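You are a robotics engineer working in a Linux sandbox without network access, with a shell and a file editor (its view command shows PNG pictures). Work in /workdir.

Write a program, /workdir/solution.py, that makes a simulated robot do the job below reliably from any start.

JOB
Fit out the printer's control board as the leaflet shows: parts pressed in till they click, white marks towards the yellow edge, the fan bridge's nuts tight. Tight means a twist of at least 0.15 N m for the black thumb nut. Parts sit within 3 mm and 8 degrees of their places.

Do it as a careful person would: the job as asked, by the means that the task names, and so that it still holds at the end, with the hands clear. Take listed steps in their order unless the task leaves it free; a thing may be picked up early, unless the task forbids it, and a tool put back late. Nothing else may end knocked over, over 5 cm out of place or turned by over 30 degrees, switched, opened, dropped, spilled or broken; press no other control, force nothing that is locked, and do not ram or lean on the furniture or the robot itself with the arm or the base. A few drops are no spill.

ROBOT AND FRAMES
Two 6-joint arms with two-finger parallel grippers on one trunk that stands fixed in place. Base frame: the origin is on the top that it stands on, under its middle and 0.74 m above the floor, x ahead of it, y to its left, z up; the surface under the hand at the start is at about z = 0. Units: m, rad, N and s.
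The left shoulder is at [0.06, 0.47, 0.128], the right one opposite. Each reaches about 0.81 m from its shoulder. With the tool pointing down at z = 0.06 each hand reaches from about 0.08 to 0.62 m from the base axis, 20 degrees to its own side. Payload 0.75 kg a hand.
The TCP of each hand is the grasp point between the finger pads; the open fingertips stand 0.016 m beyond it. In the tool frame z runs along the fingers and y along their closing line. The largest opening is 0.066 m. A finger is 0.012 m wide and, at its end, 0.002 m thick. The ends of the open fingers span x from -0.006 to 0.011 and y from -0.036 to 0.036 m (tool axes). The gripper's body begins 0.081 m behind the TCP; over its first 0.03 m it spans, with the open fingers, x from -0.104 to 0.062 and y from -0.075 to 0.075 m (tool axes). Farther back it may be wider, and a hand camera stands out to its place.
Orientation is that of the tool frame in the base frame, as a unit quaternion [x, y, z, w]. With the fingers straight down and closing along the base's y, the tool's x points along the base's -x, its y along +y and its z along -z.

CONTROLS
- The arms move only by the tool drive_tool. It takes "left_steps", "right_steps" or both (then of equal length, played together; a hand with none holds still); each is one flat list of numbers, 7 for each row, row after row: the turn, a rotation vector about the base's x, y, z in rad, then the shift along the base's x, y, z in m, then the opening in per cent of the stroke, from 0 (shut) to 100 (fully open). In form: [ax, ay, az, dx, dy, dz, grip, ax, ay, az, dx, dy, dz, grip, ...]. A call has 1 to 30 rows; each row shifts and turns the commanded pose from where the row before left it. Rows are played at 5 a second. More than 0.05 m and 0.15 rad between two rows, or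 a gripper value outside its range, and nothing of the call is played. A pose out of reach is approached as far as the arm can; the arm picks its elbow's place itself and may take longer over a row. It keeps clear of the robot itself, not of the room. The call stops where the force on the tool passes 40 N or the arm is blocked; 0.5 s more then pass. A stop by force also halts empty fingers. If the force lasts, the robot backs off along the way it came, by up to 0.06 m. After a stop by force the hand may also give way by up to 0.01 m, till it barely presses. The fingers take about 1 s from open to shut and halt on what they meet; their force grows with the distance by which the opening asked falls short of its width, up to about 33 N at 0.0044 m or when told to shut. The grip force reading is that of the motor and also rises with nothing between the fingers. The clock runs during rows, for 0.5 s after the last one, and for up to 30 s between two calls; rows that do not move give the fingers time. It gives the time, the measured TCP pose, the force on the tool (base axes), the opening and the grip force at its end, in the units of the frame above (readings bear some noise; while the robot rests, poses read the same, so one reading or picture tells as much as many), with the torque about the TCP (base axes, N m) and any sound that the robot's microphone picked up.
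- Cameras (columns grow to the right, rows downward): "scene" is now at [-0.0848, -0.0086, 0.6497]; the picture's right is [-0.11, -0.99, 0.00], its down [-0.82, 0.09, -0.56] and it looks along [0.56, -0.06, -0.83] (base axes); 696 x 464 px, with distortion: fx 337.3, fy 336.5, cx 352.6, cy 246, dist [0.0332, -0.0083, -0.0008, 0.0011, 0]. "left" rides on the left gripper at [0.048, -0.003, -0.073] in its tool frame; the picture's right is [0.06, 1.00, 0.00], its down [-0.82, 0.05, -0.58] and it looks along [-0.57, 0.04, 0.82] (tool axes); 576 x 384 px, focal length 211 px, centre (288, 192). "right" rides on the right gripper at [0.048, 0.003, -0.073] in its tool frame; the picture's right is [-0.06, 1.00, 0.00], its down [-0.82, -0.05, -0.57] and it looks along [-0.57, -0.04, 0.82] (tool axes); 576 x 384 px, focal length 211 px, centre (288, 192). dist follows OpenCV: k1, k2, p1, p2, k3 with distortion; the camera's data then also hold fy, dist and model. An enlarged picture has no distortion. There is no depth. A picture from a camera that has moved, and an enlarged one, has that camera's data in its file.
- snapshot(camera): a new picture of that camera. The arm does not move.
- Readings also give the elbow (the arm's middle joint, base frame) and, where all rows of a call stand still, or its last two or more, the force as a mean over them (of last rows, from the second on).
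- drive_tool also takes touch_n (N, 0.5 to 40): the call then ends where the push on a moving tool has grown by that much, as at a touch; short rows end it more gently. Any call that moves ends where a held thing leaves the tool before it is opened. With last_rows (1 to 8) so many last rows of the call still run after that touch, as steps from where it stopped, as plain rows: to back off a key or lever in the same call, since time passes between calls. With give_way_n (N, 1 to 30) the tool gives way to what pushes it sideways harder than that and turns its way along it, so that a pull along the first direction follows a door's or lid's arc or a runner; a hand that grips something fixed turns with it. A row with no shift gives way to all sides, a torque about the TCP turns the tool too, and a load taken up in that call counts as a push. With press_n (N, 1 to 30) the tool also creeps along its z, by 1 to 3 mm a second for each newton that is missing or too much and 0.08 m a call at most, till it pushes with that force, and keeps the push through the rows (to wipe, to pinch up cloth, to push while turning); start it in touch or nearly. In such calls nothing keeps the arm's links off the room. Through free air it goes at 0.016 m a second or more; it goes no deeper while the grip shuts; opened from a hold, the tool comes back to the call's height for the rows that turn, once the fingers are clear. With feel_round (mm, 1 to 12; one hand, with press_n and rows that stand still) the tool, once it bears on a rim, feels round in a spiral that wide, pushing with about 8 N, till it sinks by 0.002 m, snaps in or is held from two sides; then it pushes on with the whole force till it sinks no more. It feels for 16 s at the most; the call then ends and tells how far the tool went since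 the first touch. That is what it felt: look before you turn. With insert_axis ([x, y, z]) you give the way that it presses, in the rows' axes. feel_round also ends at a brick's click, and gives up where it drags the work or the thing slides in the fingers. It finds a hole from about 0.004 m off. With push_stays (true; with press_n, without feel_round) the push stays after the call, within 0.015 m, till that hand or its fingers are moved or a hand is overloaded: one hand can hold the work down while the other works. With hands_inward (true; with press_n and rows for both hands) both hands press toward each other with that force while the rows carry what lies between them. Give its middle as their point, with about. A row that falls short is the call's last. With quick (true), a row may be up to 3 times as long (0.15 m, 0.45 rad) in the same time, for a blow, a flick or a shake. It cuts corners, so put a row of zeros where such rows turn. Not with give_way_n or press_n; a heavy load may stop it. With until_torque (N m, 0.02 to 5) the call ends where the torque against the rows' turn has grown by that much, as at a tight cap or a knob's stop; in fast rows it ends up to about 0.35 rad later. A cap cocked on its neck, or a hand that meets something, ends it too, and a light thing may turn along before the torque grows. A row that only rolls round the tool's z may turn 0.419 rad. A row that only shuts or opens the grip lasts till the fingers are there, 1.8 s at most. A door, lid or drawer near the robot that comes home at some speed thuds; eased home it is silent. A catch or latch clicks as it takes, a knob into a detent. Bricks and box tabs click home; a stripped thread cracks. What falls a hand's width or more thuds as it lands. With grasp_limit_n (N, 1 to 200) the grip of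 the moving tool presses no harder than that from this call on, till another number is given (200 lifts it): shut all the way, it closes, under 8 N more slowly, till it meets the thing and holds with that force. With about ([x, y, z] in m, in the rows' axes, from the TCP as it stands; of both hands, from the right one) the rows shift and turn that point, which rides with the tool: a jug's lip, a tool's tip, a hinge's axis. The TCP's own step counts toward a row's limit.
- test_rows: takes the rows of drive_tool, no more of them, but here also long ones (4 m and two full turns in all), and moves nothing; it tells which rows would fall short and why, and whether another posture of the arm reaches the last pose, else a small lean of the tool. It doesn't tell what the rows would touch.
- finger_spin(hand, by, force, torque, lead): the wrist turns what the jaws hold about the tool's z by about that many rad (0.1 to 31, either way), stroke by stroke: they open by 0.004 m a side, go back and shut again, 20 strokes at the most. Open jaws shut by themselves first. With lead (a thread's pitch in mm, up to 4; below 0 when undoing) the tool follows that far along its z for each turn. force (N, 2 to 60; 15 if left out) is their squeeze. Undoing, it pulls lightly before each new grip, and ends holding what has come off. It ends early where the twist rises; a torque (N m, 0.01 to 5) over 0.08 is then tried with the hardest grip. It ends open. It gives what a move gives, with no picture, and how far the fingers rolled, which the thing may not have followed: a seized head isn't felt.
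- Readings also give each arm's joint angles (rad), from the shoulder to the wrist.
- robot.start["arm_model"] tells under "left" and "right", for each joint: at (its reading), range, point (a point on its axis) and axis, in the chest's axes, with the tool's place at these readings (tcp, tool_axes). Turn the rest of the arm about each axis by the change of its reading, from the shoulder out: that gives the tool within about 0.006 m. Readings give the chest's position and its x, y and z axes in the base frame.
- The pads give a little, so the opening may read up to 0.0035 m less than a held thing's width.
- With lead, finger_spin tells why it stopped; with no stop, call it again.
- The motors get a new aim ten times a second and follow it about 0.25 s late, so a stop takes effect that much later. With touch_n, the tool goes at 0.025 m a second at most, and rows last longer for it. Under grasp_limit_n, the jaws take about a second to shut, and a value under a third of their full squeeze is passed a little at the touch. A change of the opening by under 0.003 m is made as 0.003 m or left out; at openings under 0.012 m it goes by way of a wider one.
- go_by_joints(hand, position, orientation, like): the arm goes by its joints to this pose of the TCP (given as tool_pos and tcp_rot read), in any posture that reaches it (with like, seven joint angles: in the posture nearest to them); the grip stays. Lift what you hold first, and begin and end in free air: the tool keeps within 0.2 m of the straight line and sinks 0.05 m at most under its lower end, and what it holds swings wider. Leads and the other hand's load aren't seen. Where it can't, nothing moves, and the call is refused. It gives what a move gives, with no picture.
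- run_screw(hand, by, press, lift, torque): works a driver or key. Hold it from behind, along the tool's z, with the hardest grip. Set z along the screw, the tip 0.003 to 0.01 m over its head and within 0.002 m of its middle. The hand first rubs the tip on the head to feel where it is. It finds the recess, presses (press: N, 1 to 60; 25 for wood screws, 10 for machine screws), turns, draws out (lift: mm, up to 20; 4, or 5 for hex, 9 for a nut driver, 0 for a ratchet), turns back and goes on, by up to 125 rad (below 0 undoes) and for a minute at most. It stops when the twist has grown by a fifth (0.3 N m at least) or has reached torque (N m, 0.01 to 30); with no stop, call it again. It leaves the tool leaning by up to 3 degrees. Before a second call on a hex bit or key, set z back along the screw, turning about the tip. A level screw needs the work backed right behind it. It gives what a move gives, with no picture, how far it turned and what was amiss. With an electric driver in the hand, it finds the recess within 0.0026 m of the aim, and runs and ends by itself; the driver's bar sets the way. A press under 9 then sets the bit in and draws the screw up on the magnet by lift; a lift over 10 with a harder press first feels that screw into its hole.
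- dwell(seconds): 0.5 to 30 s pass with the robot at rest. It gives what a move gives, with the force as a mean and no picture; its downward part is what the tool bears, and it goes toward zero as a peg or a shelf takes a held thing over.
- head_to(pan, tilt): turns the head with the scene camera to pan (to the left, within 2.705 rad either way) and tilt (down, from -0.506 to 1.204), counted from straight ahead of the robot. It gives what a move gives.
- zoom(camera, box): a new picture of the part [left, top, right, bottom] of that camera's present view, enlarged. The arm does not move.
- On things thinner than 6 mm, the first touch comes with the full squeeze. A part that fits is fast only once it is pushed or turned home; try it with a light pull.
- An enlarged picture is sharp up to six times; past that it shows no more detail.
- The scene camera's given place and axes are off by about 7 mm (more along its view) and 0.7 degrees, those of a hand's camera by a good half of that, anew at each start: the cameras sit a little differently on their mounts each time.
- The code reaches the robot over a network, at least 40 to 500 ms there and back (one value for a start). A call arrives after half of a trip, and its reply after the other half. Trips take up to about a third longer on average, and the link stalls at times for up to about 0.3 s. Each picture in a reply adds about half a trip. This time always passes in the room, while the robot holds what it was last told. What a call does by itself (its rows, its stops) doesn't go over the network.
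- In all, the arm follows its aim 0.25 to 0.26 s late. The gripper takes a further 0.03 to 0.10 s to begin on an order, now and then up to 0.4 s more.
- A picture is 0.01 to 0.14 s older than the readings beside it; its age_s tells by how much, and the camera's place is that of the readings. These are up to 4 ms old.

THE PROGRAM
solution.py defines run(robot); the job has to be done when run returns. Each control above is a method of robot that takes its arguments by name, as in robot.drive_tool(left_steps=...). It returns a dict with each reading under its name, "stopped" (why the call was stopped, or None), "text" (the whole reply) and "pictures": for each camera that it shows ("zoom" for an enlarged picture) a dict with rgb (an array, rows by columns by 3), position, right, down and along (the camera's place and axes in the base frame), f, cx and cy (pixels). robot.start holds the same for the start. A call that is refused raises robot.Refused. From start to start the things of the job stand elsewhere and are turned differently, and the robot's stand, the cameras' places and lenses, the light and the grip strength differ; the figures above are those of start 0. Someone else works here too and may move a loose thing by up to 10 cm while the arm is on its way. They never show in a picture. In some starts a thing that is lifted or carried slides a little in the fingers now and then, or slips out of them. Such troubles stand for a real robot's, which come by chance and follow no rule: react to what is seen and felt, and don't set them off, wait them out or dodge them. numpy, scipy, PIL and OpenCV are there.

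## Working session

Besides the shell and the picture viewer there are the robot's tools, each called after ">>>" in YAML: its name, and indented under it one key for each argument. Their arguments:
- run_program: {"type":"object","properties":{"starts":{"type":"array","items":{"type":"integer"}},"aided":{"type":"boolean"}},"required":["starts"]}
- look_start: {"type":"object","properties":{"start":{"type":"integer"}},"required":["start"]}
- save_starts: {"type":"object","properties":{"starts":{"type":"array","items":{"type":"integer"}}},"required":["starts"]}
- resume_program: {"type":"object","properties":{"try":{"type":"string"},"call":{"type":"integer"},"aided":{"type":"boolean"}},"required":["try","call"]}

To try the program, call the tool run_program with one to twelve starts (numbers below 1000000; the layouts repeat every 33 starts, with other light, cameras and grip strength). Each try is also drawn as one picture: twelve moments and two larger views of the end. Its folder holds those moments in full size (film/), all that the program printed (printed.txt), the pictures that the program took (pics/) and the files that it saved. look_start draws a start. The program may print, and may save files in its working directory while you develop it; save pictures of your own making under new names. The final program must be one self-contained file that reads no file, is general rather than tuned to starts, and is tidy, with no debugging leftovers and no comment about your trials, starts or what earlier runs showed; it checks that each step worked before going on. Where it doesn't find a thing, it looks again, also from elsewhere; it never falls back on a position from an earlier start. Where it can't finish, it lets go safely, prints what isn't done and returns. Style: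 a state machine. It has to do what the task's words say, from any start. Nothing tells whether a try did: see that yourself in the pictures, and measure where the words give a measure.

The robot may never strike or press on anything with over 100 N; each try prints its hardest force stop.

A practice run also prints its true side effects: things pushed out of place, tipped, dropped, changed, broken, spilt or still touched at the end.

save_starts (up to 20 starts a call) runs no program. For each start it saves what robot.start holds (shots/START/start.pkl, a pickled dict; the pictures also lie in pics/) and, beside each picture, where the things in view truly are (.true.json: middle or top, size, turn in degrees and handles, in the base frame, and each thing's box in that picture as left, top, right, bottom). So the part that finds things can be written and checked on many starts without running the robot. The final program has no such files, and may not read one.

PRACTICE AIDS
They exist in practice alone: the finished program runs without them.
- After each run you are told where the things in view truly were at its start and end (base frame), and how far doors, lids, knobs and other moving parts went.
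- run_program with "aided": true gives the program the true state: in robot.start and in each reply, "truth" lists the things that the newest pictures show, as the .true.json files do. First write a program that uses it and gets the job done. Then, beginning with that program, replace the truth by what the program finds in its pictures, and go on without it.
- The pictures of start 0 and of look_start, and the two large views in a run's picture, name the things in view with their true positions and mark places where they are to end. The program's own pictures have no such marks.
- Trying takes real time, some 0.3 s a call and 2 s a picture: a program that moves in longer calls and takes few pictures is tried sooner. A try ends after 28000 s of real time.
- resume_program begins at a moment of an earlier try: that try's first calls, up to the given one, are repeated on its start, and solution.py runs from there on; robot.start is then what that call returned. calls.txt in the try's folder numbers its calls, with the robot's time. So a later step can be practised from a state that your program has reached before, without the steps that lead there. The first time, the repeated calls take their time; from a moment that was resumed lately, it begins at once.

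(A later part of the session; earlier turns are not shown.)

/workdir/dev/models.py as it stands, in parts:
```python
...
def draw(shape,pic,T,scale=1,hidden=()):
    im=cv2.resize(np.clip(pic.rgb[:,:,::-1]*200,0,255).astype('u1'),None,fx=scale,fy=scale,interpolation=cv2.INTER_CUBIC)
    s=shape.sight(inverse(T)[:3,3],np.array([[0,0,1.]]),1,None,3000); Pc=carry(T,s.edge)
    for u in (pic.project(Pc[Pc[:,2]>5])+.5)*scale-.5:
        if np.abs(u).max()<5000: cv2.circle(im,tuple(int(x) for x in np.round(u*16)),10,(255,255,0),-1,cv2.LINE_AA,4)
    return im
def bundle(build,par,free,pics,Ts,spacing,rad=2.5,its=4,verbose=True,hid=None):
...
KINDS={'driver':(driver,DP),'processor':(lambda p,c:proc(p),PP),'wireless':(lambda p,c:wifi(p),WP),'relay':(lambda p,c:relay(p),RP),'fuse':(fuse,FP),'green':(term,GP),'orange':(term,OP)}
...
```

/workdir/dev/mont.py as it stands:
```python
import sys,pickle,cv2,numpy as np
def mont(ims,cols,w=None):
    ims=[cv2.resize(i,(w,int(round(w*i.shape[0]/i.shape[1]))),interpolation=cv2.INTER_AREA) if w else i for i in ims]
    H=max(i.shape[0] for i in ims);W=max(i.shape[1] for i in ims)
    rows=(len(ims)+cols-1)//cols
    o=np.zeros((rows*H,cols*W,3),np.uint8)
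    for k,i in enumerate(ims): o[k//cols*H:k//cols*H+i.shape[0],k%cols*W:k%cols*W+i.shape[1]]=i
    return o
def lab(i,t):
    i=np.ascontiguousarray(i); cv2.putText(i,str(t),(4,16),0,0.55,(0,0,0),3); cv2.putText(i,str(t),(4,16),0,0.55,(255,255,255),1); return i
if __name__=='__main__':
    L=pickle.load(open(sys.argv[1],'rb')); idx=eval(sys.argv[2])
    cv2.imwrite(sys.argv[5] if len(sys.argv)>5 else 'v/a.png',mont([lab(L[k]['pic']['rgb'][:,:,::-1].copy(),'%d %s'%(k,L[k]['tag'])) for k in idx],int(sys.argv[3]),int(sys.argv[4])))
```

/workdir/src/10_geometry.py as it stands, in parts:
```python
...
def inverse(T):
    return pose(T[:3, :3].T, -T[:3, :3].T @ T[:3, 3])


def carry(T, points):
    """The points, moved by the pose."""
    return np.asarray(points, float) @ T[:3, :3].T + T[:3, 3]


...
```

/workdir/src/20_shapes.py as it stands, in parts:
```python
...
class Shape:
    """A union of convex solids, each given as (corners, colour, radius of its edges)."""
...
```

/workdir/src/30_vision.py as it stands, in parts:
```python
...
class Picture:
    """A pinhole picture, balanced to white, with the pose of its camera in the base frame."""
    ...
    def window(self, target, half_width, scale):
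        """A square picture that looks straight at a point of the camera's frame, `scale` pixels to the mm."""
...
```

```bash
cd /workdir; cat dev/models.py dev/fitparts.py dev/basic.py; cat solution.py
```

```text
import sys,pickle,time,glob; sys.path.insert(0,'/workdir/dev')
for _f in ('10_geometry','20_shapes','30_vision'): exec(compile(open('/workdir/src/%s.py'%_f).read(),_f,'exec'))
from mont import mont,lab
np.set_printoptions(precision=2,suppress=True,linewidth=160)
def draw(shape,pic,T,scale=1,hidden=()):
    im=cv2.resize(np.clip(pic.rgb[:,:,::-1]*200,0,255).astype('u1'),None,fx=scale,fy=scale,interpolation=cv2.INTER_CUBIC)
    s=shape.sight(inverse(T)[:3,3],np.array([[0,0,1.]]),1,None,3000); Pc=carry(T,s.edge)
    for u in (pic.project(Pc[Pc[:,2]>5])+.5)*scale-.5:
        if np.abs(u).max()<5000: cv2.circle(im,tuple(int(x) for x in np.round(u*16)),10,(255,255,0),-1,cv2.LINE_AA,4)
    return im
def bundle(build,par,free,pics,Ts,spacing,rad=2.5,its=4,verbose=True,hid=None):
    for it in range(its):
        m=Shape(build(par),spacing); c=m.middle; dP=[]
        for nme in free:
            q=dict(par); q[nme]+=0.01; V=np.vstack([v[0] for v in build(q)])
            dP.append((V[m.ends[:,0]]*(1-m.share)+V[m.ends[:,1]]*m.share-m.points)/0.01)
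        dP=np.array(dP); rows=[]
        for i,(pic,T) in enumerate(zip(pics,Ts)):
            M=Matcher.__new__(Matcher); M.picture=pic; M.shape=m; M.hidden=hid[i] if hid else (); M.large=m.radius>60
            s=M.sight(T,1,3000); n,e,g=M.edge_offsets(T,s,rad); J=M.jacobian(T,s.edge,n,c)
            rows.append((J,np.einsum('pnk,nk->np',dP[:,s.index],J[:,3:]),e,np.clip((g-1.5)/5,0,1)*(s.edge_weight/spacing)**2))
        xs=[np.zeros(6) for _ in pics]; y=np.zeros(len(free))
        for _ in range(6):
            H=np.eye(len(free))*3; b=np.zeros(len(free)); keep=[]; res=[]
            for (J,K,e,w0),x in zip(rows,xs):
                r=e-J@x-K@y; w=w0/(1+(r/(0.2*rad+0.1))**2); res+=list(r[w0>.5])
                A=np.linalg.inv((J.T*w)@J+np.diag([100,100,100,.01,.01,.01])); B=(J.T*w)@K; ja=(J.T*w)@e
                H+=(K.T*w)@K-B.T@A@B; b+=(K.T*w)@e-B.T@A@ja; keep.append((A,B,ja))
            y=np.linalg.solve(H,b); xs=[A@(ja-B@y) for A,B,ja in keep]
        Ts=[T@nudge(x,c) for T,x in zip(Ts,xs)]; par=dict(par)
        for nme,v in zip(free,y): par[nme]+=v
    if verbose:
        sd=np.sqrt(np.diag(np.linalg.inv(H)))
        print('median |res| px %.2f'%np.median(np.abs(res))); print(', '.join('%s=%.2f'%(n,par[n])+('?' if s>0.15 else '') for n,s in zip(free,sd)))
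    return par,Ts
def whites(start):
    """rough white per camera from the mat in the start pictures"""
    st=pickle.load(open('/workdir/shots/%d/start.pkl'%start,'rb')); out={}
    import json
    br=[t for c in('scene','left') for t in json.load(open('/workdir/shots/%d/pics/000_%s.true.json'%(start,c)))['things'] if 'driver' in t['name'] or 'fuse' in t['name'] or 'term' in t['name'] or 'module' in t['name']]
    pts=np.array([t['centre'] for t in br if t['foot_top_z'][0]>0.006])*1000; pts[:,2]=8
    pts=(pts[:,None]+np.array([[20,0,0],[-20,0,0],[0,20,0],[0,-20,0]])).reshape(-1,3)
    for c,p in st['pictures'].items():
        P=Picture.of(p,1); q=carry(inverse(P.camera),pts); u=P.project(q[P.shows(q)]).astype(int)
        v=cv2.blur(P.rgb,(3,3))[u[:,1],u[:,0]]; v=v[v.sum(1)>200]
        out[c]=np.median(v,0)/[0.64,0.71,0.77] if len(v)>2 else np.array([200.,200,200])
    return out
BP=dict(dX=44,dP=32,dR=12.7,dW=4.8,dL=22.4,dH=8.5,pX=0,pY=48,pR=15.24,pW=4.8,pL=42.9,pH=8.5,wY=-3,wL=24.6,r1=-44,r2=-81.5,rX=0,rW=24.4,rD=18,rH=9,
 sY=92.5,sX=0,sW=6.5,sL=12.4,sH=9,fX=-44,f1=90,f2=68,f3=46,fW=7.5,fL=20.8,fH=9,tX=-44,t1=16,t2=-13,t3=-47,t4=-84,gW=15.6,oW=23.6,tD=11.6,tH=8.5,
 bx1=69,by=106,tx1=70,ty=108,tz=-0.8,yx0=-70,yx1=-63,yy=108,yz=1,yz0=-6,kX=44,kY=95,kR=5.5,kH=35,uR=3,uH=48)
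def board(p):
    cb=lambda x,y,sx,sy,h,c: block(about(x,sx),about(y,sy),(0,h),c)
    S=[block((p['yx1'],p['bx1']),2*p['by'],(p['tz']-.01,0),'board'),block((p['yx1'],p['tx1']),2*p['ty'],(-5,p['tz']),'black'),block((p['yx0'],p['yx1']),2*p['yy'],(p['yz0'],p['yz']),'gold')]
    for k,c in zip(range(2,-3,-1),['blue','blue','gold','gold','red']):
        for s in(-1,1): S.append(cb(p['dX'],k*p['dP']+s*p['dR']/2,p['dL'],p['dW'],p['dH'],c))
    for y,L in((p['pY'],p['pL']),(p['wY'],p['wL'])):
        for s in(-1,1): S.append(cb(p['pX']+s*p['pR']/2,y,p['pW'],L,p['pH'],'black'))
    for y in(p['r1'],p['r2']): S.append(cb(p['rX'],y,p['rD'],p['rW'],p['rH'],'white'))
    S.append(cb(p['sX'],p['sY'],p['sL'],p['sW'],p['sH'],'metal'))
    for y in(p['f1'],p['f2'],p['f3']): S.append(cb(p['fX'],y,p['fL'],p['fW'],p['fH'],'black'))
    for y,w in((p['t1'],p['gW']),(p['t2'],p['gW']),(p['t3'],p['oW']),(p['t4'],p['oW'])): S.append(cb(p['tX'],y,p['tD'],w,p['tH'],'black'))
    for s in(-1,1): S+=[column(p['kX'],s*p['kY'],p['kR'],(0,p['kH']),'metal',6),column(p['kX'],s*p['kY'],p['uR'],(p['kH'],p['uH']),'metal',16)]
    return S
# parts: board-aligned (mark to -x), z=0 at the seat
DP=dict(px=21.6,py=15.6,h=2.5,t=1.6,hx=20.3,hy=2.5,row=12.7,pin=0.64,pl=6,s0=-4.3,s1=10,sy=12,sh=17,fin=2,base=6,m0=-9.8,m1=-6.3,my=9,mh=0.6,pitch=2.54)
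def driver(p,c='blue'):
    top=p['h']+p['t']
    S=[block(p['px'],p['py'],(p['h'],top),c,0.3),block((p['s0'],p['s1']),p['sy'],(top,p['base']),c),block((p['m0'],p['m1']),p['my'],(top,top+p['mh']),'white')]
    for k in range(4): S.append(block((p['s0'],p['s1']),about((k-1.5)*(p['sy']-p['fin'])/3,p['fin']),(p['base'],p['sh']),c))
    for s in(-1,1):
        S.append(block(p['hx'],about(s*p['row']/2,p['hy']),(0,p['h']),'black'))
        for k in range(8): S.append(block(about((k-3.5)*p['pitch'],p['pin']),about(s*p['row']/2,p['pin']),(-p['pl'],0),'gold'))
    return S
def module(p,n,c):
    top=p['h']+p['t']
    S=[block(p['px'],p['py'],(p['h'],top),c,0.3),block((p['m0'],p['m1']),p['my'],(top,top+p['mh']),'white')]
    for s in(-1,1):
        S.append(block(about(s*p['row']/2,p['hx']),p['hy'],(0,p['h']),'black'))
        for k in range(n): S.append(block(about(s*p['row']/2,p['pin']),about((k-(n-1)/2)*p['pitch'],p['pin']),(-p['pl'],0),'gold'))
    return S,top
PP=dict(px=20.6,py=44,h=2.5,t=1.6,hx=2.5,hy=40.6,row=15.24,pin=0.64,pl=6,m0=-7.5,m1=-4,my=16,mh=2,pitch=2.54,cx=10,cy=10,ch=1.5,c0=0,ux=8,u0=15,u1=22.5,uh=3,qx=8,qy=3,q0=-13,qh=1.5)
def proc(p):
    S,top=module(p,16,'blue')
    return S+[block(p['cx'],about(p['c0'],p['cy']),(top,top+p['ch']),'black'),block(p['ux'],(p['u0'],p['u1']),(top,top+p['uh']),'metal',0.3),block(p['qx'],about(p['q0'],p['qy']),(top,top+p['qh']),'metal',0.5)]
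WP=dict(px=20.6,py=26,h=2.5,t=1.6,hx=2.5,hy=22.9,row=15.24,pin=0.64,pl=6,m0=-7.5,m1=-4,my=16,mh=2.5,pitch=2.54,cx=10,cy=11,ch=2.2,c0=0)
def wifi(p):
    S,top=module(p,9,'purple')
    return S+[block(about(p['c0'],p['cx']),p['cy'],(top,top+p['ch']),'metal',0.3)]
RP=dict(x=16,y=22,h=24,bx=6.3,by=0.8,row=12,bl=8)
def relay(p): return [block(p['x'],p['y'],(0,p['h']),'black',0.9)]+[block(p['bx'],about(s*p['row']/2,p['by']),(-p['bl'],0),'gold') for s in(-1,1)]
FP=dict(x=18.4,y=4.4,h=10.5,cx=19,cy=5,ch=12.3,bx=5.2,by=0.7,row=9.3,bl=6.5)
def fuse(p,c='blue'): return [block(p['x'],p['y'],(0,p['h']),c,0.5),block(p['cx'],p['cy'],(p['h'],p['ch']),c,0.4)]+[block(about(s*p['row']/2,p['bx']),p['by'],(-p['bl'],0),'metal') for s in(-1,1)]
GP=dict(x=13,y=15,h=15,px=8,py=11,pl=7.5,p0=0,m0=-6.3,m1=-4,my=12,mh=0.6,sx=1,sp=7.6,sr=2.2)
OP=dict(GP,y=22.6,py=19,my=19)
def term(p,c='green'):
    n=2 if c=='green' else 3
    return [block(p['x'],p['y'],(0,p['h']),c,0.6),block(about(p['p0'],p['px']),p['py'],(-p['pl'],0),c,0.5),block((p['m0'],p['m1']),p['my'],(p['h'],p['h']+p['mh']),'white')]+[column(p['sx'],(k-(n-1)/2)*p['sp'],p['sr'],(p['h']-.1,p['h']+0.1),'metal',10) for k in range(n)]
FLIP=pose(turn(np.pi*Z))
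KINDS={'driver':(driver,DP),'processor':(lambda p,c:proc(p),PP),'wireless':(lambda p,c:wifi(p),WP),'relay':(lambda p,c:relay(p),RP),'fuse':(fuse,FP),'green':(term,GP),'orange':(term,OP)}
def kind_of(name):
    w=name.split()
    if 'driver' in w or 'fuse' in w: return w[1],{'yellow':'gold'}.get(w[0],w[0])
    return {'processor':('processor','blue'),'wireless':('wireless','purple'),'plug-in':('relay','black'),'green':('green','green'),'orange':('orange','orange')}[w[0]]
def blob(P,shape,colour,near,margin=16):
    W,B=P.window(near,shape.radius+margin,2.0)
    m=cv2.GaussianBlur(Cues(W).sharp[COLOURS.index(colour)],(0,0),1.5)>0.1
    n,lb,st,ce=cv2.connectedComponentsWithStats(m.astype('u1'))
    if n<2: return near
    k=1+np.argmax(st[1:,4]*np.exp(-((ce[1:]-W.centre)**2).sum(1)/2/20**2))
    return B[:3,:3]@W.ray(ce[k])*norm(near)
def locate(P,shape,colour,near,sym,keep=10):
    near=blob(P,shape,colour,near)
    M=Matcher(P,shape,near); fits=[]
    for T in M.recognise(sym,keep=keep):
        sp=doubt(0.16,1.5,T,0.04*norm(near))
        T=M.search(T,shape.middle,sp,(2.0,1.2,1.2,0.7),100)
        fits.append(M.refine(T,shape.middle,sp,most=400))
    fits.sort(key=lambda f:-f.score)
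    out=[]
    for f in fits[:2]:
        for S in ([np.eye(4),FLIP] if len(sym)==1 else [np.eye(4)]):
            out.append(M.track(f.pose@S,doubt(0.07,1.0,f.pose,0.03*norm(near)),tries=1))
    return sorted(out+fits[:1],key=lambda f:-f.score)
exec(open('/workdir/dev/models.py').read())
import json
T0={'drv_blue':('blue driver module',[255,200,16]),'drv_up':('blue driver module',[261,388,12]),'drv_red':('red driver module',[333,262,16]),'proc':('processor module',[265,274,15]),'wifi':('wireless module',[446,289,9]),'relay':('plug-in relay',[82,130,8]),'fuse':('blue fuse',[232,-191,11]),'green':('green terminal block',[316,-367,15]),'orange':('orange terminal block',[91,-132,7])}
import os
par=pickle.load(open('v/par.pkl','rb')) if os.path.exists('v/par.pkl') else {k:v[1] for k,v in KINDS.items()}
shapes={}; out=[]
for run,st in [('007',0)]+[('008',s) for s in(1,2,3,5,10,14)]:
    L=pickle.load(open(f'runs/{run}_start{st}/log.pkl','rb')); wh=whites(st)
    for k,l in enumerate(L):
        if l['tag'] in T0: name,c=T0[l['tag']]; th=None
        elif 'thing' in l: name,c=l['tag'],np.array(l['thing']['centre'])*1000; th=l['thing']
        else: continue
        kind,col=kind_of(name)
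        if (kind,col) not in shapes: shapes[kind,col]=Shape(KINDS[kind][0](par[kind],col),0.8)
        sh=shapes[kind,col]; P=Picture.of(l['pic'],wh[l['cam']]); near=carry(inverse(P.camera),c)
        if not P.shows(near,60): continue
        t0=time.time(); F=locate(P,sh,col,near,[np.eye(4),FLIP] if kind in('relay','fuse') else [np.eye(4)]); f=F[0]; W=P.camera@f.pose
        tilt=np.degrees(np.arccos(W[2,2]))
        out.append(dict(st=st,k=k,kind=kind,col=col,pic=(P.rgb.astype('f2'),P.focal,P.centre,P.camera),T=f.pose,e=f.edges,c=f.colour,tilt=tilt,true=th and th['tilt'],dt=time.time()-t0,dist=norm(carry(f.pose,sh.middle))-norm(near)))
pickle.dump(out,open('v/parts.pkl','wb'))
for kind in KINDS:
    print(kind,' '.join('%d/%d:%.2f,%.2f,%d%s'%(o['st'],o['k'],o['e'],o['c'],o['dist'],'' if o['true'] is None or abs(o['true']-o['tilt'])<10 else '!') for o in out if o['kind']==kind))
print(np.mean([o['dt'] for o in out]))
import numpy as np, pickle, time
from scipy.spatial.transform import Rotation as Rot
np.set_printoptions(precision=4, suppress=True, linewidth=160)
DOWN=np.array([[-1,0,0],[0,1,0],[0,0,-1.]])
def rz(a): return Rot.from_rotvec([0,0,a]).as_matrix()
def ry(a): return Rot.from_rotvec([0,a,0]).as_matrix()
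def rx(a): return Rot.from_rotvec([a,0,0]).as_matrix()
class B:
    def __init__(s,robot):
        s.robot=robot; s.r=robot.start; s.log=[]
        s.cmd={h:s.pose(h) for h in('left','right')}; s.grip={'left':100,'right':100}
    def pose(s,h): return np.array(s.r[h+'_tool_pos']),Rot.from_quat(s.r[h+'_tcp_rot']).as_matrix()
    def go(s,h,p,R,grip=None,hold=1,step=0.035,**kw):
        if grip is not None: s.grip[h]=grip
        p0,R0=s.cmd[h]; d=np.array(p)-p0; w=Rot.from_matrix(R@R0.T).as_rotvec()
        n=int(max(1,np.ceil(np.linalg.norm(d)/step),np.ceil(np.linalg.norm(w)/0.13)))
        rows=[list(w/n)+list(d/n)+[s.grip[h]]]*n+[[0]*6+[s.grip[h]]]*hold
        for i in range(0,len(rows),30):
            s.r=s.robot.drive_tool(**{h+'_steps':[float(x) for r in rows[i:i+30] for x in r]},**kw)
            if s.r['stopped']: print('STOP',s.r['stopped']); s.cmd[h]=s.pose(h); return s.r
        s.cmd[h]=(np.array(p),R)
        return s.r
    def pic(s,cam,box=None,tag=''):
        r=s.robot.snapshot(camera=cam) if box is None else s.robot.zoom(camera=cam,box=[int(round(x)) for x in box])
        p=r['pictures'][cam if box is None else 'zoom']
        s.log.append(dict(pic=p,cam=cam,tag=tag,box=box,r={k:v for k,v in s.r.items() if k not in('pictures','text')}))
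        return p
    def save(s,n='log.pkl'): pickle.dump(s.log,open(n,'wb'))
    def view(s,h,pt,dist,R):
        cam=np.array([0.048,0,-0.073]); d=np.array([-0.57,0,0.82])
        return s.go(h,np.array(pt)-R@(cam+d*dist),R)
import sys; sys.path.insert(0,'/workdir/dev')
from basic import *
import cv2, json, os
def proj(p,P):
    c=(np.array(P)-p['position'])@np.c_[p['right'],p['down'],p['along']]
    x,y=c[0]/c[2],c[1]/c[2]; k=p.get('dist',np.zeros(5)); r2=x*x+y*y; d=1+k[0]*r2+k[1]*r2*r2
    return np.array([p['f']*x*d+p['cx'],p['f']*y*d+p['cy']])
def run(robot):
    t0=time.time()
    b=B(robot); truth=robot.start['truth']
    n=int(os.getcwd().split('start')[-1].split('_')[0])
    for h,sg in (('right',-1),('left',1)):
        b.go(h,b.pose(h)[0]*[1,1,0]+[0,0,0.3],DOWN)
        b.go(h,[0.38,sg*0.6,0.33],DOWN)
    p=b.pic('scene',tag='scene')
    pin=[t for t in json.load(open('/workdir/shots/%d/pics/000_scene.true.json'%(n%33)))['things']]
    hsv=cv2.cvtColor(p['rgb'],cv2.COLOR_RGB2HSV)
    g=((hsv[...,0]>55)&(hsv[...,0]<76)&(hsv[...,1]>140)).astype('u1')
    g=cv2.morphologyEx(g,cv2.MORPH_CLOSE,np.ones((5,5)))
    _,lab,st,ce=cv2.connectedComponentsWithStats(g); k=1+st[1:,4].argmax(); u=ce[k]
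    d=p['along']+p['right']*(u[0]-p['cx'])/p['f']+p['down']*(u[1]-p['cy'])/p['f']
    B0=p['position']+d*(0.064-p['position'][2])/d[2]; print('board',B0)
    def zoom(P,w,tag):
        u=proj(p,P); H,W=p['rgb'].shape[:2]
        u=np.clip(u,[w,w/1.5],[W-w,H-w/1.5])
        b.pic('scene',[u[0]-w,u[1]-w/1.5,u[0]+w,u[1]+w/1.5],tag=tag); b.log[-1]['truth']=truth
    zoom(B0,70,'board'); zoom(B0+[0.24,0,0.03],90,'leaflet')
    for dx in (0.1,-0.04,-0.18):
        for dy in (0.34,0.17,-0.17,-0.34): zoom([B0[0]+dx,B0[1]+dy,0.01],60,'tile')
    rng=np.random.default_rng(n)
    for h,sg in (('right',-1),('left',1)):
        sh=np.array([0.06,sg*0.47]); b.go(h,[0.35,sg*0.4,0.22],DOWN)
        if np.linalg.norm(B0[:2]-sh)<0.6:
            az=np.arctan2(*(B0[:2]-sh)[::-1])
            for yaw,tilt in ((0,0),(1.2,0.1),(-1.2,0.1)):
                b.view(h,B0,0.19,rz(az+yaw)@ry(tilt)@DOWN); b.go(h,*b.cmd[h])
                b.pic(h,[144,96,432,288],tag='board'); b.log[-1]['B0']=B0
            b.go(h,b.cmd[h][0]*[1,1,0]+[0,0,0.2],b.cmd[h][1])
        seen=set()
        for t in truth:
            c=np.array(t['centre']); dd=np.linalg.norm(c[:2]-sh)
            if not(0.24<dd<0.5) or (c[1]-B0[1])*sg<0 or t['name'] in seen or 'bridge' in t['name']: continue
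            if abs(c[1]-B0[1])<0.19 and abs(c[0]-B0[0])<0.15: continue
            seen.add(t['name']); az=np.arctan2(*(c[:2]-sh)[::-1])
            y0=rng.uniform(-1.5,0)
            for j,yaw in enumerate((y0,y0+1.5)):
                b.view(h,c,0.165,rz(az+yaw)@ry(rng.uniform(-0.25,0.1))@DOWN)
                b.pic(h,[228,152,348,232],tag=t['name']); b.log[-1]['thing']=t
        b.go(h,b.cmd[h][0]*[1,1,0]+[0,0,0.2],b.cmd[h][1]); b.go(h,[0.35,sg*0.5,0.25],DOWN)
    b.save(); print('real',t0,time.time()-t0)
```

View /workdir/start0/pics/000_scene.png

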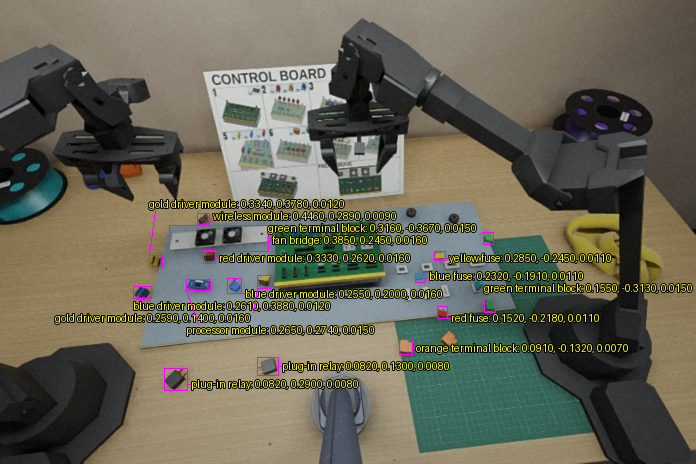

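```bash
cd /workdir; ls v runs runs/007_start0 | head -80; cat dev/mont.py; python3 -c "
import pickle
L=pickle.load(open('runs/007_start0/log.pkl','rb'))
print([(i,l['cam'],l['tag']) for i,l in enumerate(L)])
"; cat shots/0/pics/000_scene.true.json | head -c 1500
```

```text
runs:
002_start1
004_start0
005_start0
006_start0
007_start0
008_start1
008_start10
008_start14
008_start2
008_start3
008_start5

runs/007_start0:
calls.txt
film
film.png
log.pkl
pics
printed.txt
solution.py

v:
a.png
b.png
board.pkl
board2.pkl
board3.pkl
board4.pkl
c.png
grid0.png
grid1.png
grid2.png
parts.pkl
import sys,pickle,cv2,numpy as np
def mont(ims,cols,w=None):
    ims=[cv2.resize(i,(w,int(round(w*i.shape[0]/i.shape[1]))),interpolation=cv2.INTER_AREA) if w else i for i in ims]
    H=max(i.shape[0] for i in ims);W=max(i.shape[1] for i in ims)
    rows=(len(ims)+cols-1)//cols
    o=np.zeros((rows*H,cols*W,3),np.uint8)
    for k,i in enumerate(ims): o[k//cols*H:k//cols*H+i.shape[0],k%cols*W:k%cols*W+i.shape[1]]=i
    return o
def lab(i,t):
    i=np.ascontiguousarray(i); cv2.putText(i,str(t),(4,16),0,0.55,(0,0,0),3); cv2.putText(i,str(t),(4,16),0,0.55,(255,255,255),1); return i
if __name__=='__main__':
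    L=pickle.load(open(sys.argv[1],'rb')); idx=eval(sys.argv[2])
    cv2.imwrite(sys.argv[5] if len(sys.argv)>5 else 'v/a.png',mont([lab(L[k]['pic']['rgb'][:,:,::-1].copy(),'%d %s'%(k,L[k]['tag'])) for k in idx],int(sys.argv[3]),int(sys.argv[4])))
[(0, 'scene', 'scene'), (1, 'scene', 'board'), (2, 'right', 'board'), (3, 'right', 'board'), (4, 'right', 'board'), (5, 'right', 'board'), (6, 'right', 'board'), (7, 'right', 'board'), (8, 'right', 'board'), (9, 'right', 'board'), (10, 'right', 'board'), (11, 'right', 'board'), (12, 'right', 'board'), (13, 'right', 'board'), (14, 'right', 'board'), (15, 'right', 'board'), (16, 'right', 'board'), (17, 'right', 'board'), (18, 'right', 'board'), (19, 'right', 'board'), (20, 'right', 'board'), (21, 'right', 'board'), (22, 'left', 'board'), (23, 'left', 'board'), (24, 'left', 'board'), (25, 'left', 'board'), (26, 'left', 'board'), (27, 'left', 'board'), (28, 'left', 'board'), (29, 'left', 'board'), (30, 'left', 'board'), (31, 'left', 'board'), (32, 'left', 'board'), (33, 'left', 'board'), (34, 'left', 'board'), (35, 'left', 'board'), (36, 'left', 'board'), (37, 'left', 'board'), (38, 'left', 'board'), (39, 'left', 'board'), (40, 'left', 'board'), (41, 'left', 'board'), (42, 'left', 'drv_blue'), (43, 'left', 'drv_blue'), (44, 'left', 'drv_blue'), (45, 'left', 'drv_blue'), (46, 'left', 'drv_up'), (47, 'left', 'drv_up'), (48, 'left', 'drv_up'), (49, 'left', 'drv_up'), (50, 'left', 'drv_red'), (51, 'left', 'drv_red'), (52, 'left', 'drv_red'), (53, 'left', 'drv_red'), (54, 'left', 'proc'), (55, 'left', 'proc'), (56, 'left', 'proc'), (57, 'left', 'proc'), (58, 'left', 'wifi'), (59, 'left', 'wifi'), (60, 'left', 'wifi'), (61, 'left', 'wifi'), (62, 'left', 'relay'), (63, 'left', 'relay'), (64, 'left', 'relay'), (65, 'left', 'relay'), (66, 'left',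 'bridge'), (67, 'left', 'bridge'), (68, 'left', 'bridge'), (69, 'left', 'bridge'), (70, 'right', 'fuse'), (71, 'right', 'fuse'), (72, 'right', 'fuse'), (73, 'right', 'fuse'), (74, 'right', 'green'), (75, 'right', 'green'), (76, 'right', 'green'), (77, 'right', 'green'), (78, 'right', 'orange'), (79, 'right', 'orange'), (80, 'right', 'orange'), (81, 'right', 'orange')]
{"time_s": 0.0, "things": [{"name": "fan bridge", "centre": [0.385, 0.245, 0.016], "size": [0.216, 0.046, 0.015], "yaw": -90.0, "tilt": 0, "foot_top_z": [0.008, 0.023], "box": [169, 225, 268, 251]}, {"name": "blue driver module", "centre": [0.255, 0.2, 0.016], "size": [0.016, 0.022, 0.023], "yaw": -123.0, "tilt": 96, "foot_top_z": [0.007, 0.024], "box": [227, 278, 241, 293]}, {"name": "blue driver module", "centre": [0.261, 0.388, 0.012], "size": [0.016, 0.022, 0.023], "yaw": 67.0, "tilt": 180, "foot_top_z": [0.0, 0.023], "box": [133, 286, 151, 298]}, {"name": "gold driver module", "centre": [0.259, 0.14, 0.016], "size": [0.016, 0.022, 0.023], "yaw": -19.0, "tilt": 96, "foot_top_z": [0.007, 0.024], "box": [257, 275, 271, 288]}, {"name": "gold driver module", "centre": [0.334, 0.378, 0.012], "size": [0.016, 0.022, 0.023], "yaw": 90.0, "tilt": 125, "foot_top_z": [-0.001, 0.025], "box": [149, 255, 162, 267]}, {"name": "red driver module", "centre": [0.333, 0.262, 0.016], "size": [0.016, 0.022, 0.023], "yaw": 0.0, "tilt": 96, "foot_top_z": [0.007, 0.024], "box": [203, 250, 215, 263]}, {"name": "processor module", "centre": [0.265, 0.274, 0.015], "size": [0.044, 0.021, 0.013], "yaw": 78.0, "tilt": 0, "foot_top_z": [0.008, 0.021], "box": [186, 279, 210, 290]}, {"name": "wireless module", "centre": [0.446, 0.289, 0.009], "size": [0.026, 0.021, 0.013], "yaw": 135.0, "tilt": 74, "foot_top_z": [-0.002, 0.021], "box":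 [197, 213, 209, 224]}, {"name": "plug-in relay", "centre": [0.082, 0.
```

```bash
cd /workdir; cat > dev/fitparts2.py <<'EOF'
exec(open('/workdir/dev/models.py').read())
import os
O=pickle.load(open('v/parts.pkl','rb'))
par=pickle.load(open('v/par.pkl','rb')) if os.path.exists('v/par.pkl') else {k:dict(v[1]) for k,v in KINDS.items()}
FIX={'driver':['pitch','row','pin'],'processor':['pitch','row','pin'],'wireless':['pitch','row','pin'],'relay':['y'],'fuse':['cx'],'green':['y'],'orange':['y']}
for kind in sys.argv[1:] or KINDS:
    os_=[o for o in O if o['kind']==kind and o['e']>0.42 and (o['true'] is None or abs(o['true']-o['tilt'])<10)]
    pics=[Picture(o['pic'][0].astype('f'),*o['pic'][1:]) for o in os_]; Ts=[o['T'] for o in os_]
    b=lambda p:KINDS[kind][0](p,os_[0]['col'])
    p=dict(KINDS[kind][1]); p.update(par[kind]); free=[k for k in p if k not in FIX[kind]]
    print(kind,len(os_))
    for rad in(6,4,2.5): p,Ts=bundle(b,p,free,pics,Ts,0.5,rad=rad,its=3,verbose=rad<3)
    par[kind]=p; sh=Shape(b(p),0.8); ims=[]
    for o,P,T in zip(os_,pics,Ts):
        o['T']=T
        W,B=P.window(carry(T,sh.middle),sh.radius*1.05,150/sh.radius)
        ims.append(lab(draw(sh,W,inverse(B)@T),'%d/%d'%(o['st'],o['k'])))
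    cv2.imwrite('v/fit_%s.png'%kind,mont(ims[::max(1,len(ims)//12)][:12],4))
pickle.dump(par,open('v/par.pkl','wb')); pickle.dump(O,open('v/parts.pkl','wb'))
EOF
time python3 dev/fitparts2.py
```

```text
driver 38
median |res| px 0.23
px=21.44, py=15.47, h=2.40, t=1.69, hx=20.23, hy=2.42, pl=6.06, s0=-4.15, s1=9.75, sy=12.92, sh=16.89, fin=2.21, base=6.50, m0=-10.03, m1=-6.60, my=8.79, mh=1.16
processor 15
median |res| px 0.22
px=20.62, py=43.66, h=2.36, t=1.63, hx=2.38, hy=40.55, pl=6.10, m0=-7.25, m1=-3.72, my=16.07, mh=1.52, cx=11.92, cy=10.79, ch=3.08, c0=-0.01, ux=8.42, u0=14.52, u1=21.28, uh=3.05, qx=8.30, qy=3.05, q0=-13.28, qh=0.42
wireless 12
median |res| px 0.23
px=20.35, py=25.51, h=2.92, t=1.47, hx=1.33, hy=23.32, pl=6.06, m0=-6.84, m1=-3.90, my=15.23, mh=1.99, cx=8.37, cy=11.17, ch=2.33, c0=0.32
relay 10
median |res| px 0.10
x=15.97, h=24.07, bx=6.97, by=1.05, row=12.19, bl=8.32
fuse 23
median |res| px 0.15
x=18.49, y=4.54, h=10.78, cy=5.31, ch=12.34, bx=5.11, by=0.05, row=9.21, bl=6.56
green 14
median |res| px 0.23
x=12.86, h=14.81, px=6.88, py=10.98, pl=7.95, p0=0.04, m0=-6.19, m1=-3.88, my=12.36, mh=0.39, sx=1.94, sp=7.59, sr=2.42
orange 10
median |res| px 0.20
x=13.42, h=14.97, px=7.12, py=18.71, pl=8.08, p0=0.20, m0=-6.35?, m1=-3.85?, my=19.62?, mh=-0.01?, sx=2.15, sp=7.56, sr=2.33
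real	0m12.150s
user	0m10.323s
sys	0m1.616s
```

```bash
cd /workdir; python3 -c "
import cv2,numpy as np
a=[cv2.imread('v/fit_%s.png'%k) for k in ('processor','wireless')]
cv2.imwrite('v/a.png',np.vstack([x[:630,:1260] for x in a]))
a=[cv2.imread('v/fit_%s.png'%k) for k in ('driver','fuse','green','orange')]
cv2.imwrite('v/b.png',np.vstack([x[:315,:1260] for x in a]))
"
```

```text
(no output)
```

View /workdir/v/a.png

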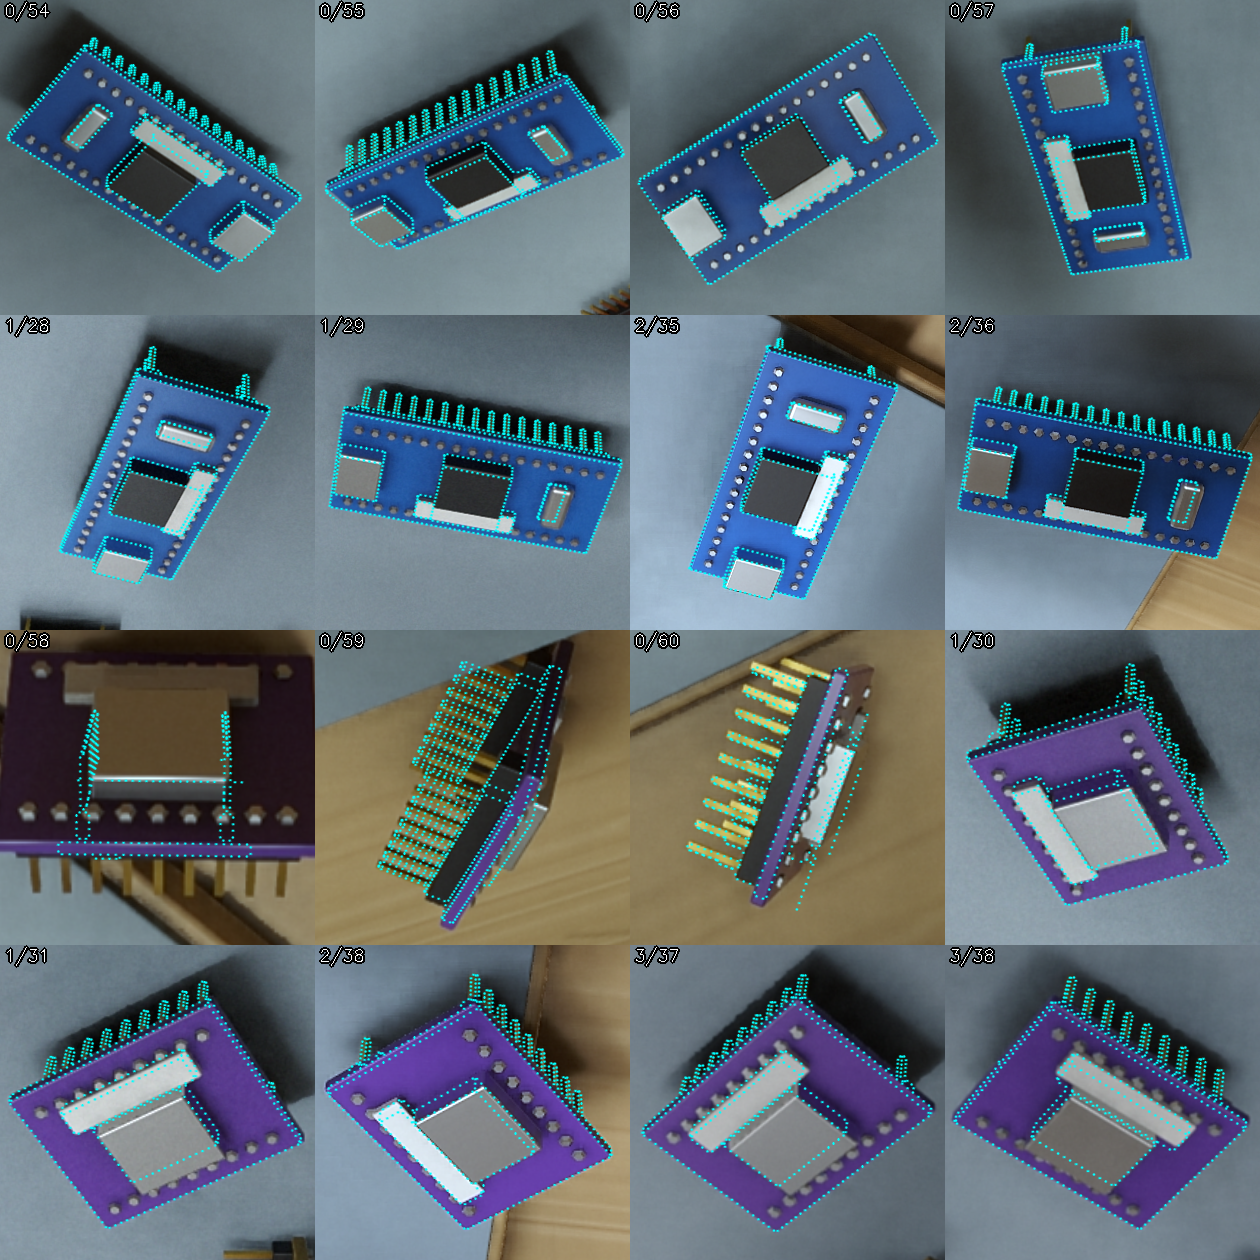

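View /workdir/v/b.png

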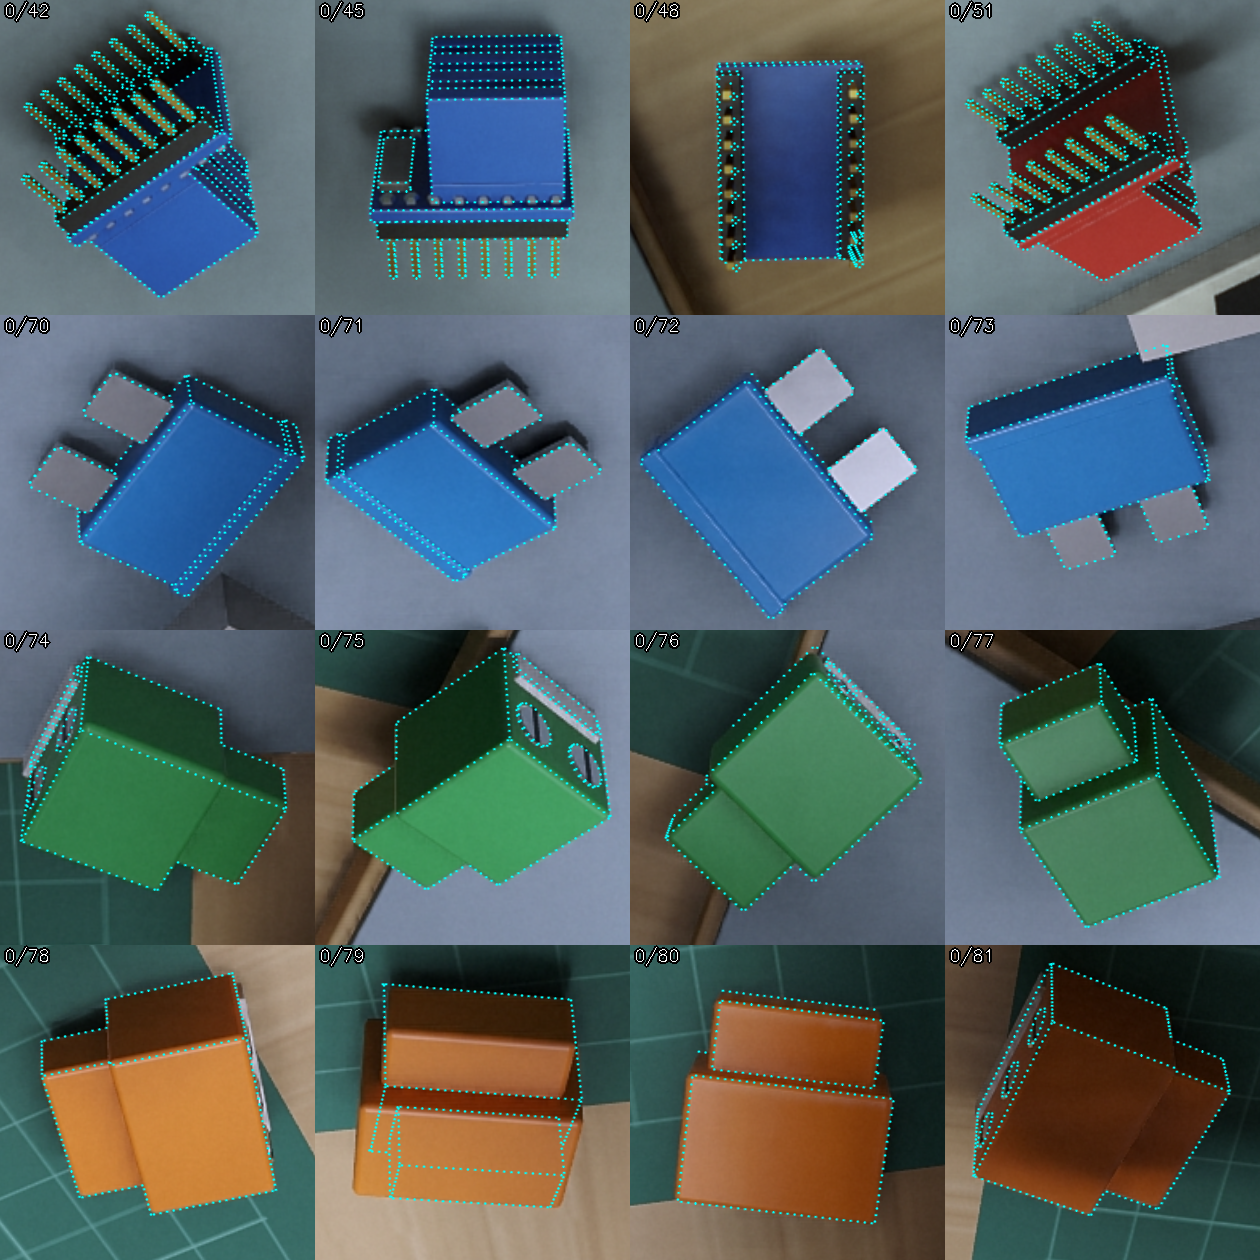

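```bash
cd /workdir; python3 - <<'EOF'
import pickle
par=pickle.load(open('v/par.pkl','rb'))
par['wireless'].update(px=20.6,py=25.9,h=2.4,t=1.6,hx=2.4,hy=22.8,m0=-7.2,m1=-3.7,my=16,mh=1.5,cx=12,cy=11,ch=3,c0=0)
par['processor'].update(qh=2.0,qx=8,qy=3)
for k in('green','orange'): par[k].update(x=13,h=15,px=7,pl=8,p0=0,mh=1.2,m0=-6.3,m1=-3.8)
par['fuse'].update(by=0.7)
pickle.dump(par,open('v/par.pkl','wb'))
EOF
python3 dev/fitparts.py; sed -i "s/'fuse':\['cx'\]/'fuse':['cx','by']/" dev/fitparts2.py; python3 dev/fitparts2.py
```

```text
driver 0/42:0.69,0.90,-2 0/43:0.78,0.92,-5 0/44:0.60,0.91,-3 0/45:0.89,0.92,2 0/46:0.80,0.74,0 0/47:0.64,0.81,-1 0/48:0.70,0.82,-4 0/49:0.71,0.81,1 0/50:0.65,0.52,-1 0/51:0.70,0.90,-3 0/52:0.45,0.92,3 0/53:0.77,0.90,2 1/24:0.70,0.76,0 1/25:0.53,0.88,9 1/26:0.24,0.38,25 1/27:0.84,0.90,-1 2/31:0.80,0.87,2 2/32:0.84,0.88,2 2/33:0.57,0.60,8! 2/34:0.84,0.93,2 3/29:0.76,0.94,-2 3/30:0.79,0.96,0 3/31:0.79,0.81,0 3/32:0.71,0.92,3 3/33:0.70,0.96,0 3/34:0.79,0.95,-1 5/29:0.56,0.89,2 5/30:0.92,0.94,0 5/31:0.81,0.86,-1 5/32:0.80,0.90,3 5/33:0.85,0.97,1 5/34:0.55,0.95,7 10/24:0.53,0.91,15 10/25:0.77,0.87,0 10/26:0.67,0.81,4 10/27:0.66,0.95,10 14/24:0.89,0.93,0 14/25:0.81,0.95,0 14/26:0.83,0.83,0 14/27:0.83,0.90,-1
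processor 0/54:0.53,0.90,-1 0/55:0.70,0.91,-3 0/56:0.72,0.92,-5 0/57:0.67,0.93,3 1/28:0.69,0.90,0 1/29:0.75,0.91,-2 2/35:0.70,0.89,1 2/36:0.79,0.90,3 3/35:0.48,0.91,1 3/36:0.69,0.94,1 5/35:0.44,0.50,3! 5/36:0.76,0.88,2 10/28:0.69,0.86,5 10/29:0.69,0.90,5 14/28:0.79,0.81,0 14/29:0.76,0.86,0
wireless 0/58:0.38,0.43,5 0/59:0.43,0.83,8 0/60:0.55,0.76,-1 0/61:0.39,0.87,11 1/30:0.71,0.95,1 1/31:0.62,0.94,2 2/37:0.41,0.54,9! 2/38:0.76,0.95,2 3/37:0.71,0.92,0 3/38:0.59,0.91,3 5/37:0.76,0.94,-1 5/38:0.77,0.93,3 14/30:0.74,0.90,0 14/31:0.77,0.93,0
relay 0/62:0.78,0.93,0 0/63:0.77,0.90,-7 0/64:0.59,0.56,10 0/65:0.77,0.68,4 1/32:0.90,0.97,4 1/33:0.66,0.92,-1! 2/39:0.81,0.81,4 2/40:0.47,0.92,23 3/39:0.88,0.98,2 3/40:0.41,0.20,23! 10/30:0.70,0.92,3 10/31:0.38,0.94,32!
fuse 0/70:0.76,0.99,-4 0/71:0.75,0.99,-8 0/72:0.92,1.00,-8 0/73:0.78,0.98,-8 1/18:0.79,1.00,1 1/19:0.83,0.98,-1 2/18:0.76,0.98,5 2/19:0.74,0.97,5 2/20:0.80,1.00,5 2/21:0.85,0.98,5 2/22:0.79,0.94,2 2/23:0.77,0.92,6 3/18:0.81,0.98,-1 3/19:0.36,0.61,4! 3/20:0.82,1.00,1 3/21:0.74,1.00,8 3/22:0.76,0.96,3 3/23:0.82,0.93,5 10/18:0.83,1.00,-4 10/19:0.71,1.00,-4 14/15:0.87,0.97,3 14/16:0.66,0.99,1 14/17:0.78,0.96,2 14/18:0.71,0.92,2
green 0/74:0.64,0.95,0 0/75:0.66,0.87,-3 0/76:0.76,0.99,1 0/77:0.78,0.89,-4 1/20:0.71,0.83,0 1/21:0.77,0.91,2 2/24:0.68,0.95,7 2/25:0.65,0.98,11 3/24:0.60,0.19,0! 3/25:0.41,0.49,14! 10/20:0.69,0.99,0 10/21:0.73,0.98,0 14/19:0.78,0.99,8 14/20:0.68,0.93,6
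orange 0/78:0.65,0.96,-1 0/79:0.80,0.95,-6 0/80:0.78,0.90,-6 0/81:0.60,0.97,-3 1/22:0.83,0.96,4 1/23:0.81,0.95,3 2/26:0.73,0.93,6 2/27:0.73,0.94,10 10/22:0.52,0.93,3 10/23:0.67,0.90,0
0.32069209355574385
driver 38
median |res| px 0.24
px=21.43, py=15.46, h=2.40, t=1.71, hx=20.23, hy=2.41, pl=6.05, s0=-4.16, s1=9.72, sy=12.92, sh=16.91, fin=2.20, base=6.56, m0=-10.01, m1=-6.62, my=8.80, mh=1.16
processor 15
median |res| px 0.20
px=20.59, py=43.63, h=2.34, t=1.67, hx=2.40, hy=40.55, pl=6.08, m0=-7.23, m1=-3.83, my=16.01, mh=1.55, cx=11.76, cy=10.74, ch=3.06, c0=-0.05, ux=8.43, u0=14.54, u1=21.30, uh=3.06, qx=8.63, qy=3.53, q0=-14.05, qh=2.14
wireless 11
median |res| px 0.23
px=20.33, py=25.71, h=2.81, t=1.60, hx=0.14?, hy=23.27, pl=5.53, m0=-6.92, m1=-3.59, my=16.22, mh=1.26, cx=12.40, cy=10.84, ch=3.01, c0=-0.24
relay 9
median |res| px 0.09
x=15.99, h=24.08, bx=6.94, by=1.07, row=12.24, bl=8.33
fuse 23
median |res| px 0.18
x=18.49, y=4.51, h=10.80, cy=5.24, ch=12.34, bx=5.02, row=9.21, bl=6.42
green 12
median |res| px 0.18
x=12.72, h=14.78, px=6.79, py=10.98, pl=7.91, p0=-0.02, m0=-7.76, m1=-3.96, my=12.54, mh=0.01, sx=1.86, sp=7.58, sr=2.42
orange 10
median |res| px 0.15
x=12.68, h=14.85, px=6.85, py=18.58, pl=7.92, p0=0.05, m0=-7.20, m1=-2.20, my=19.64, mh=0.53, sx=2.28, sp=7.55, sr=2.39
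```

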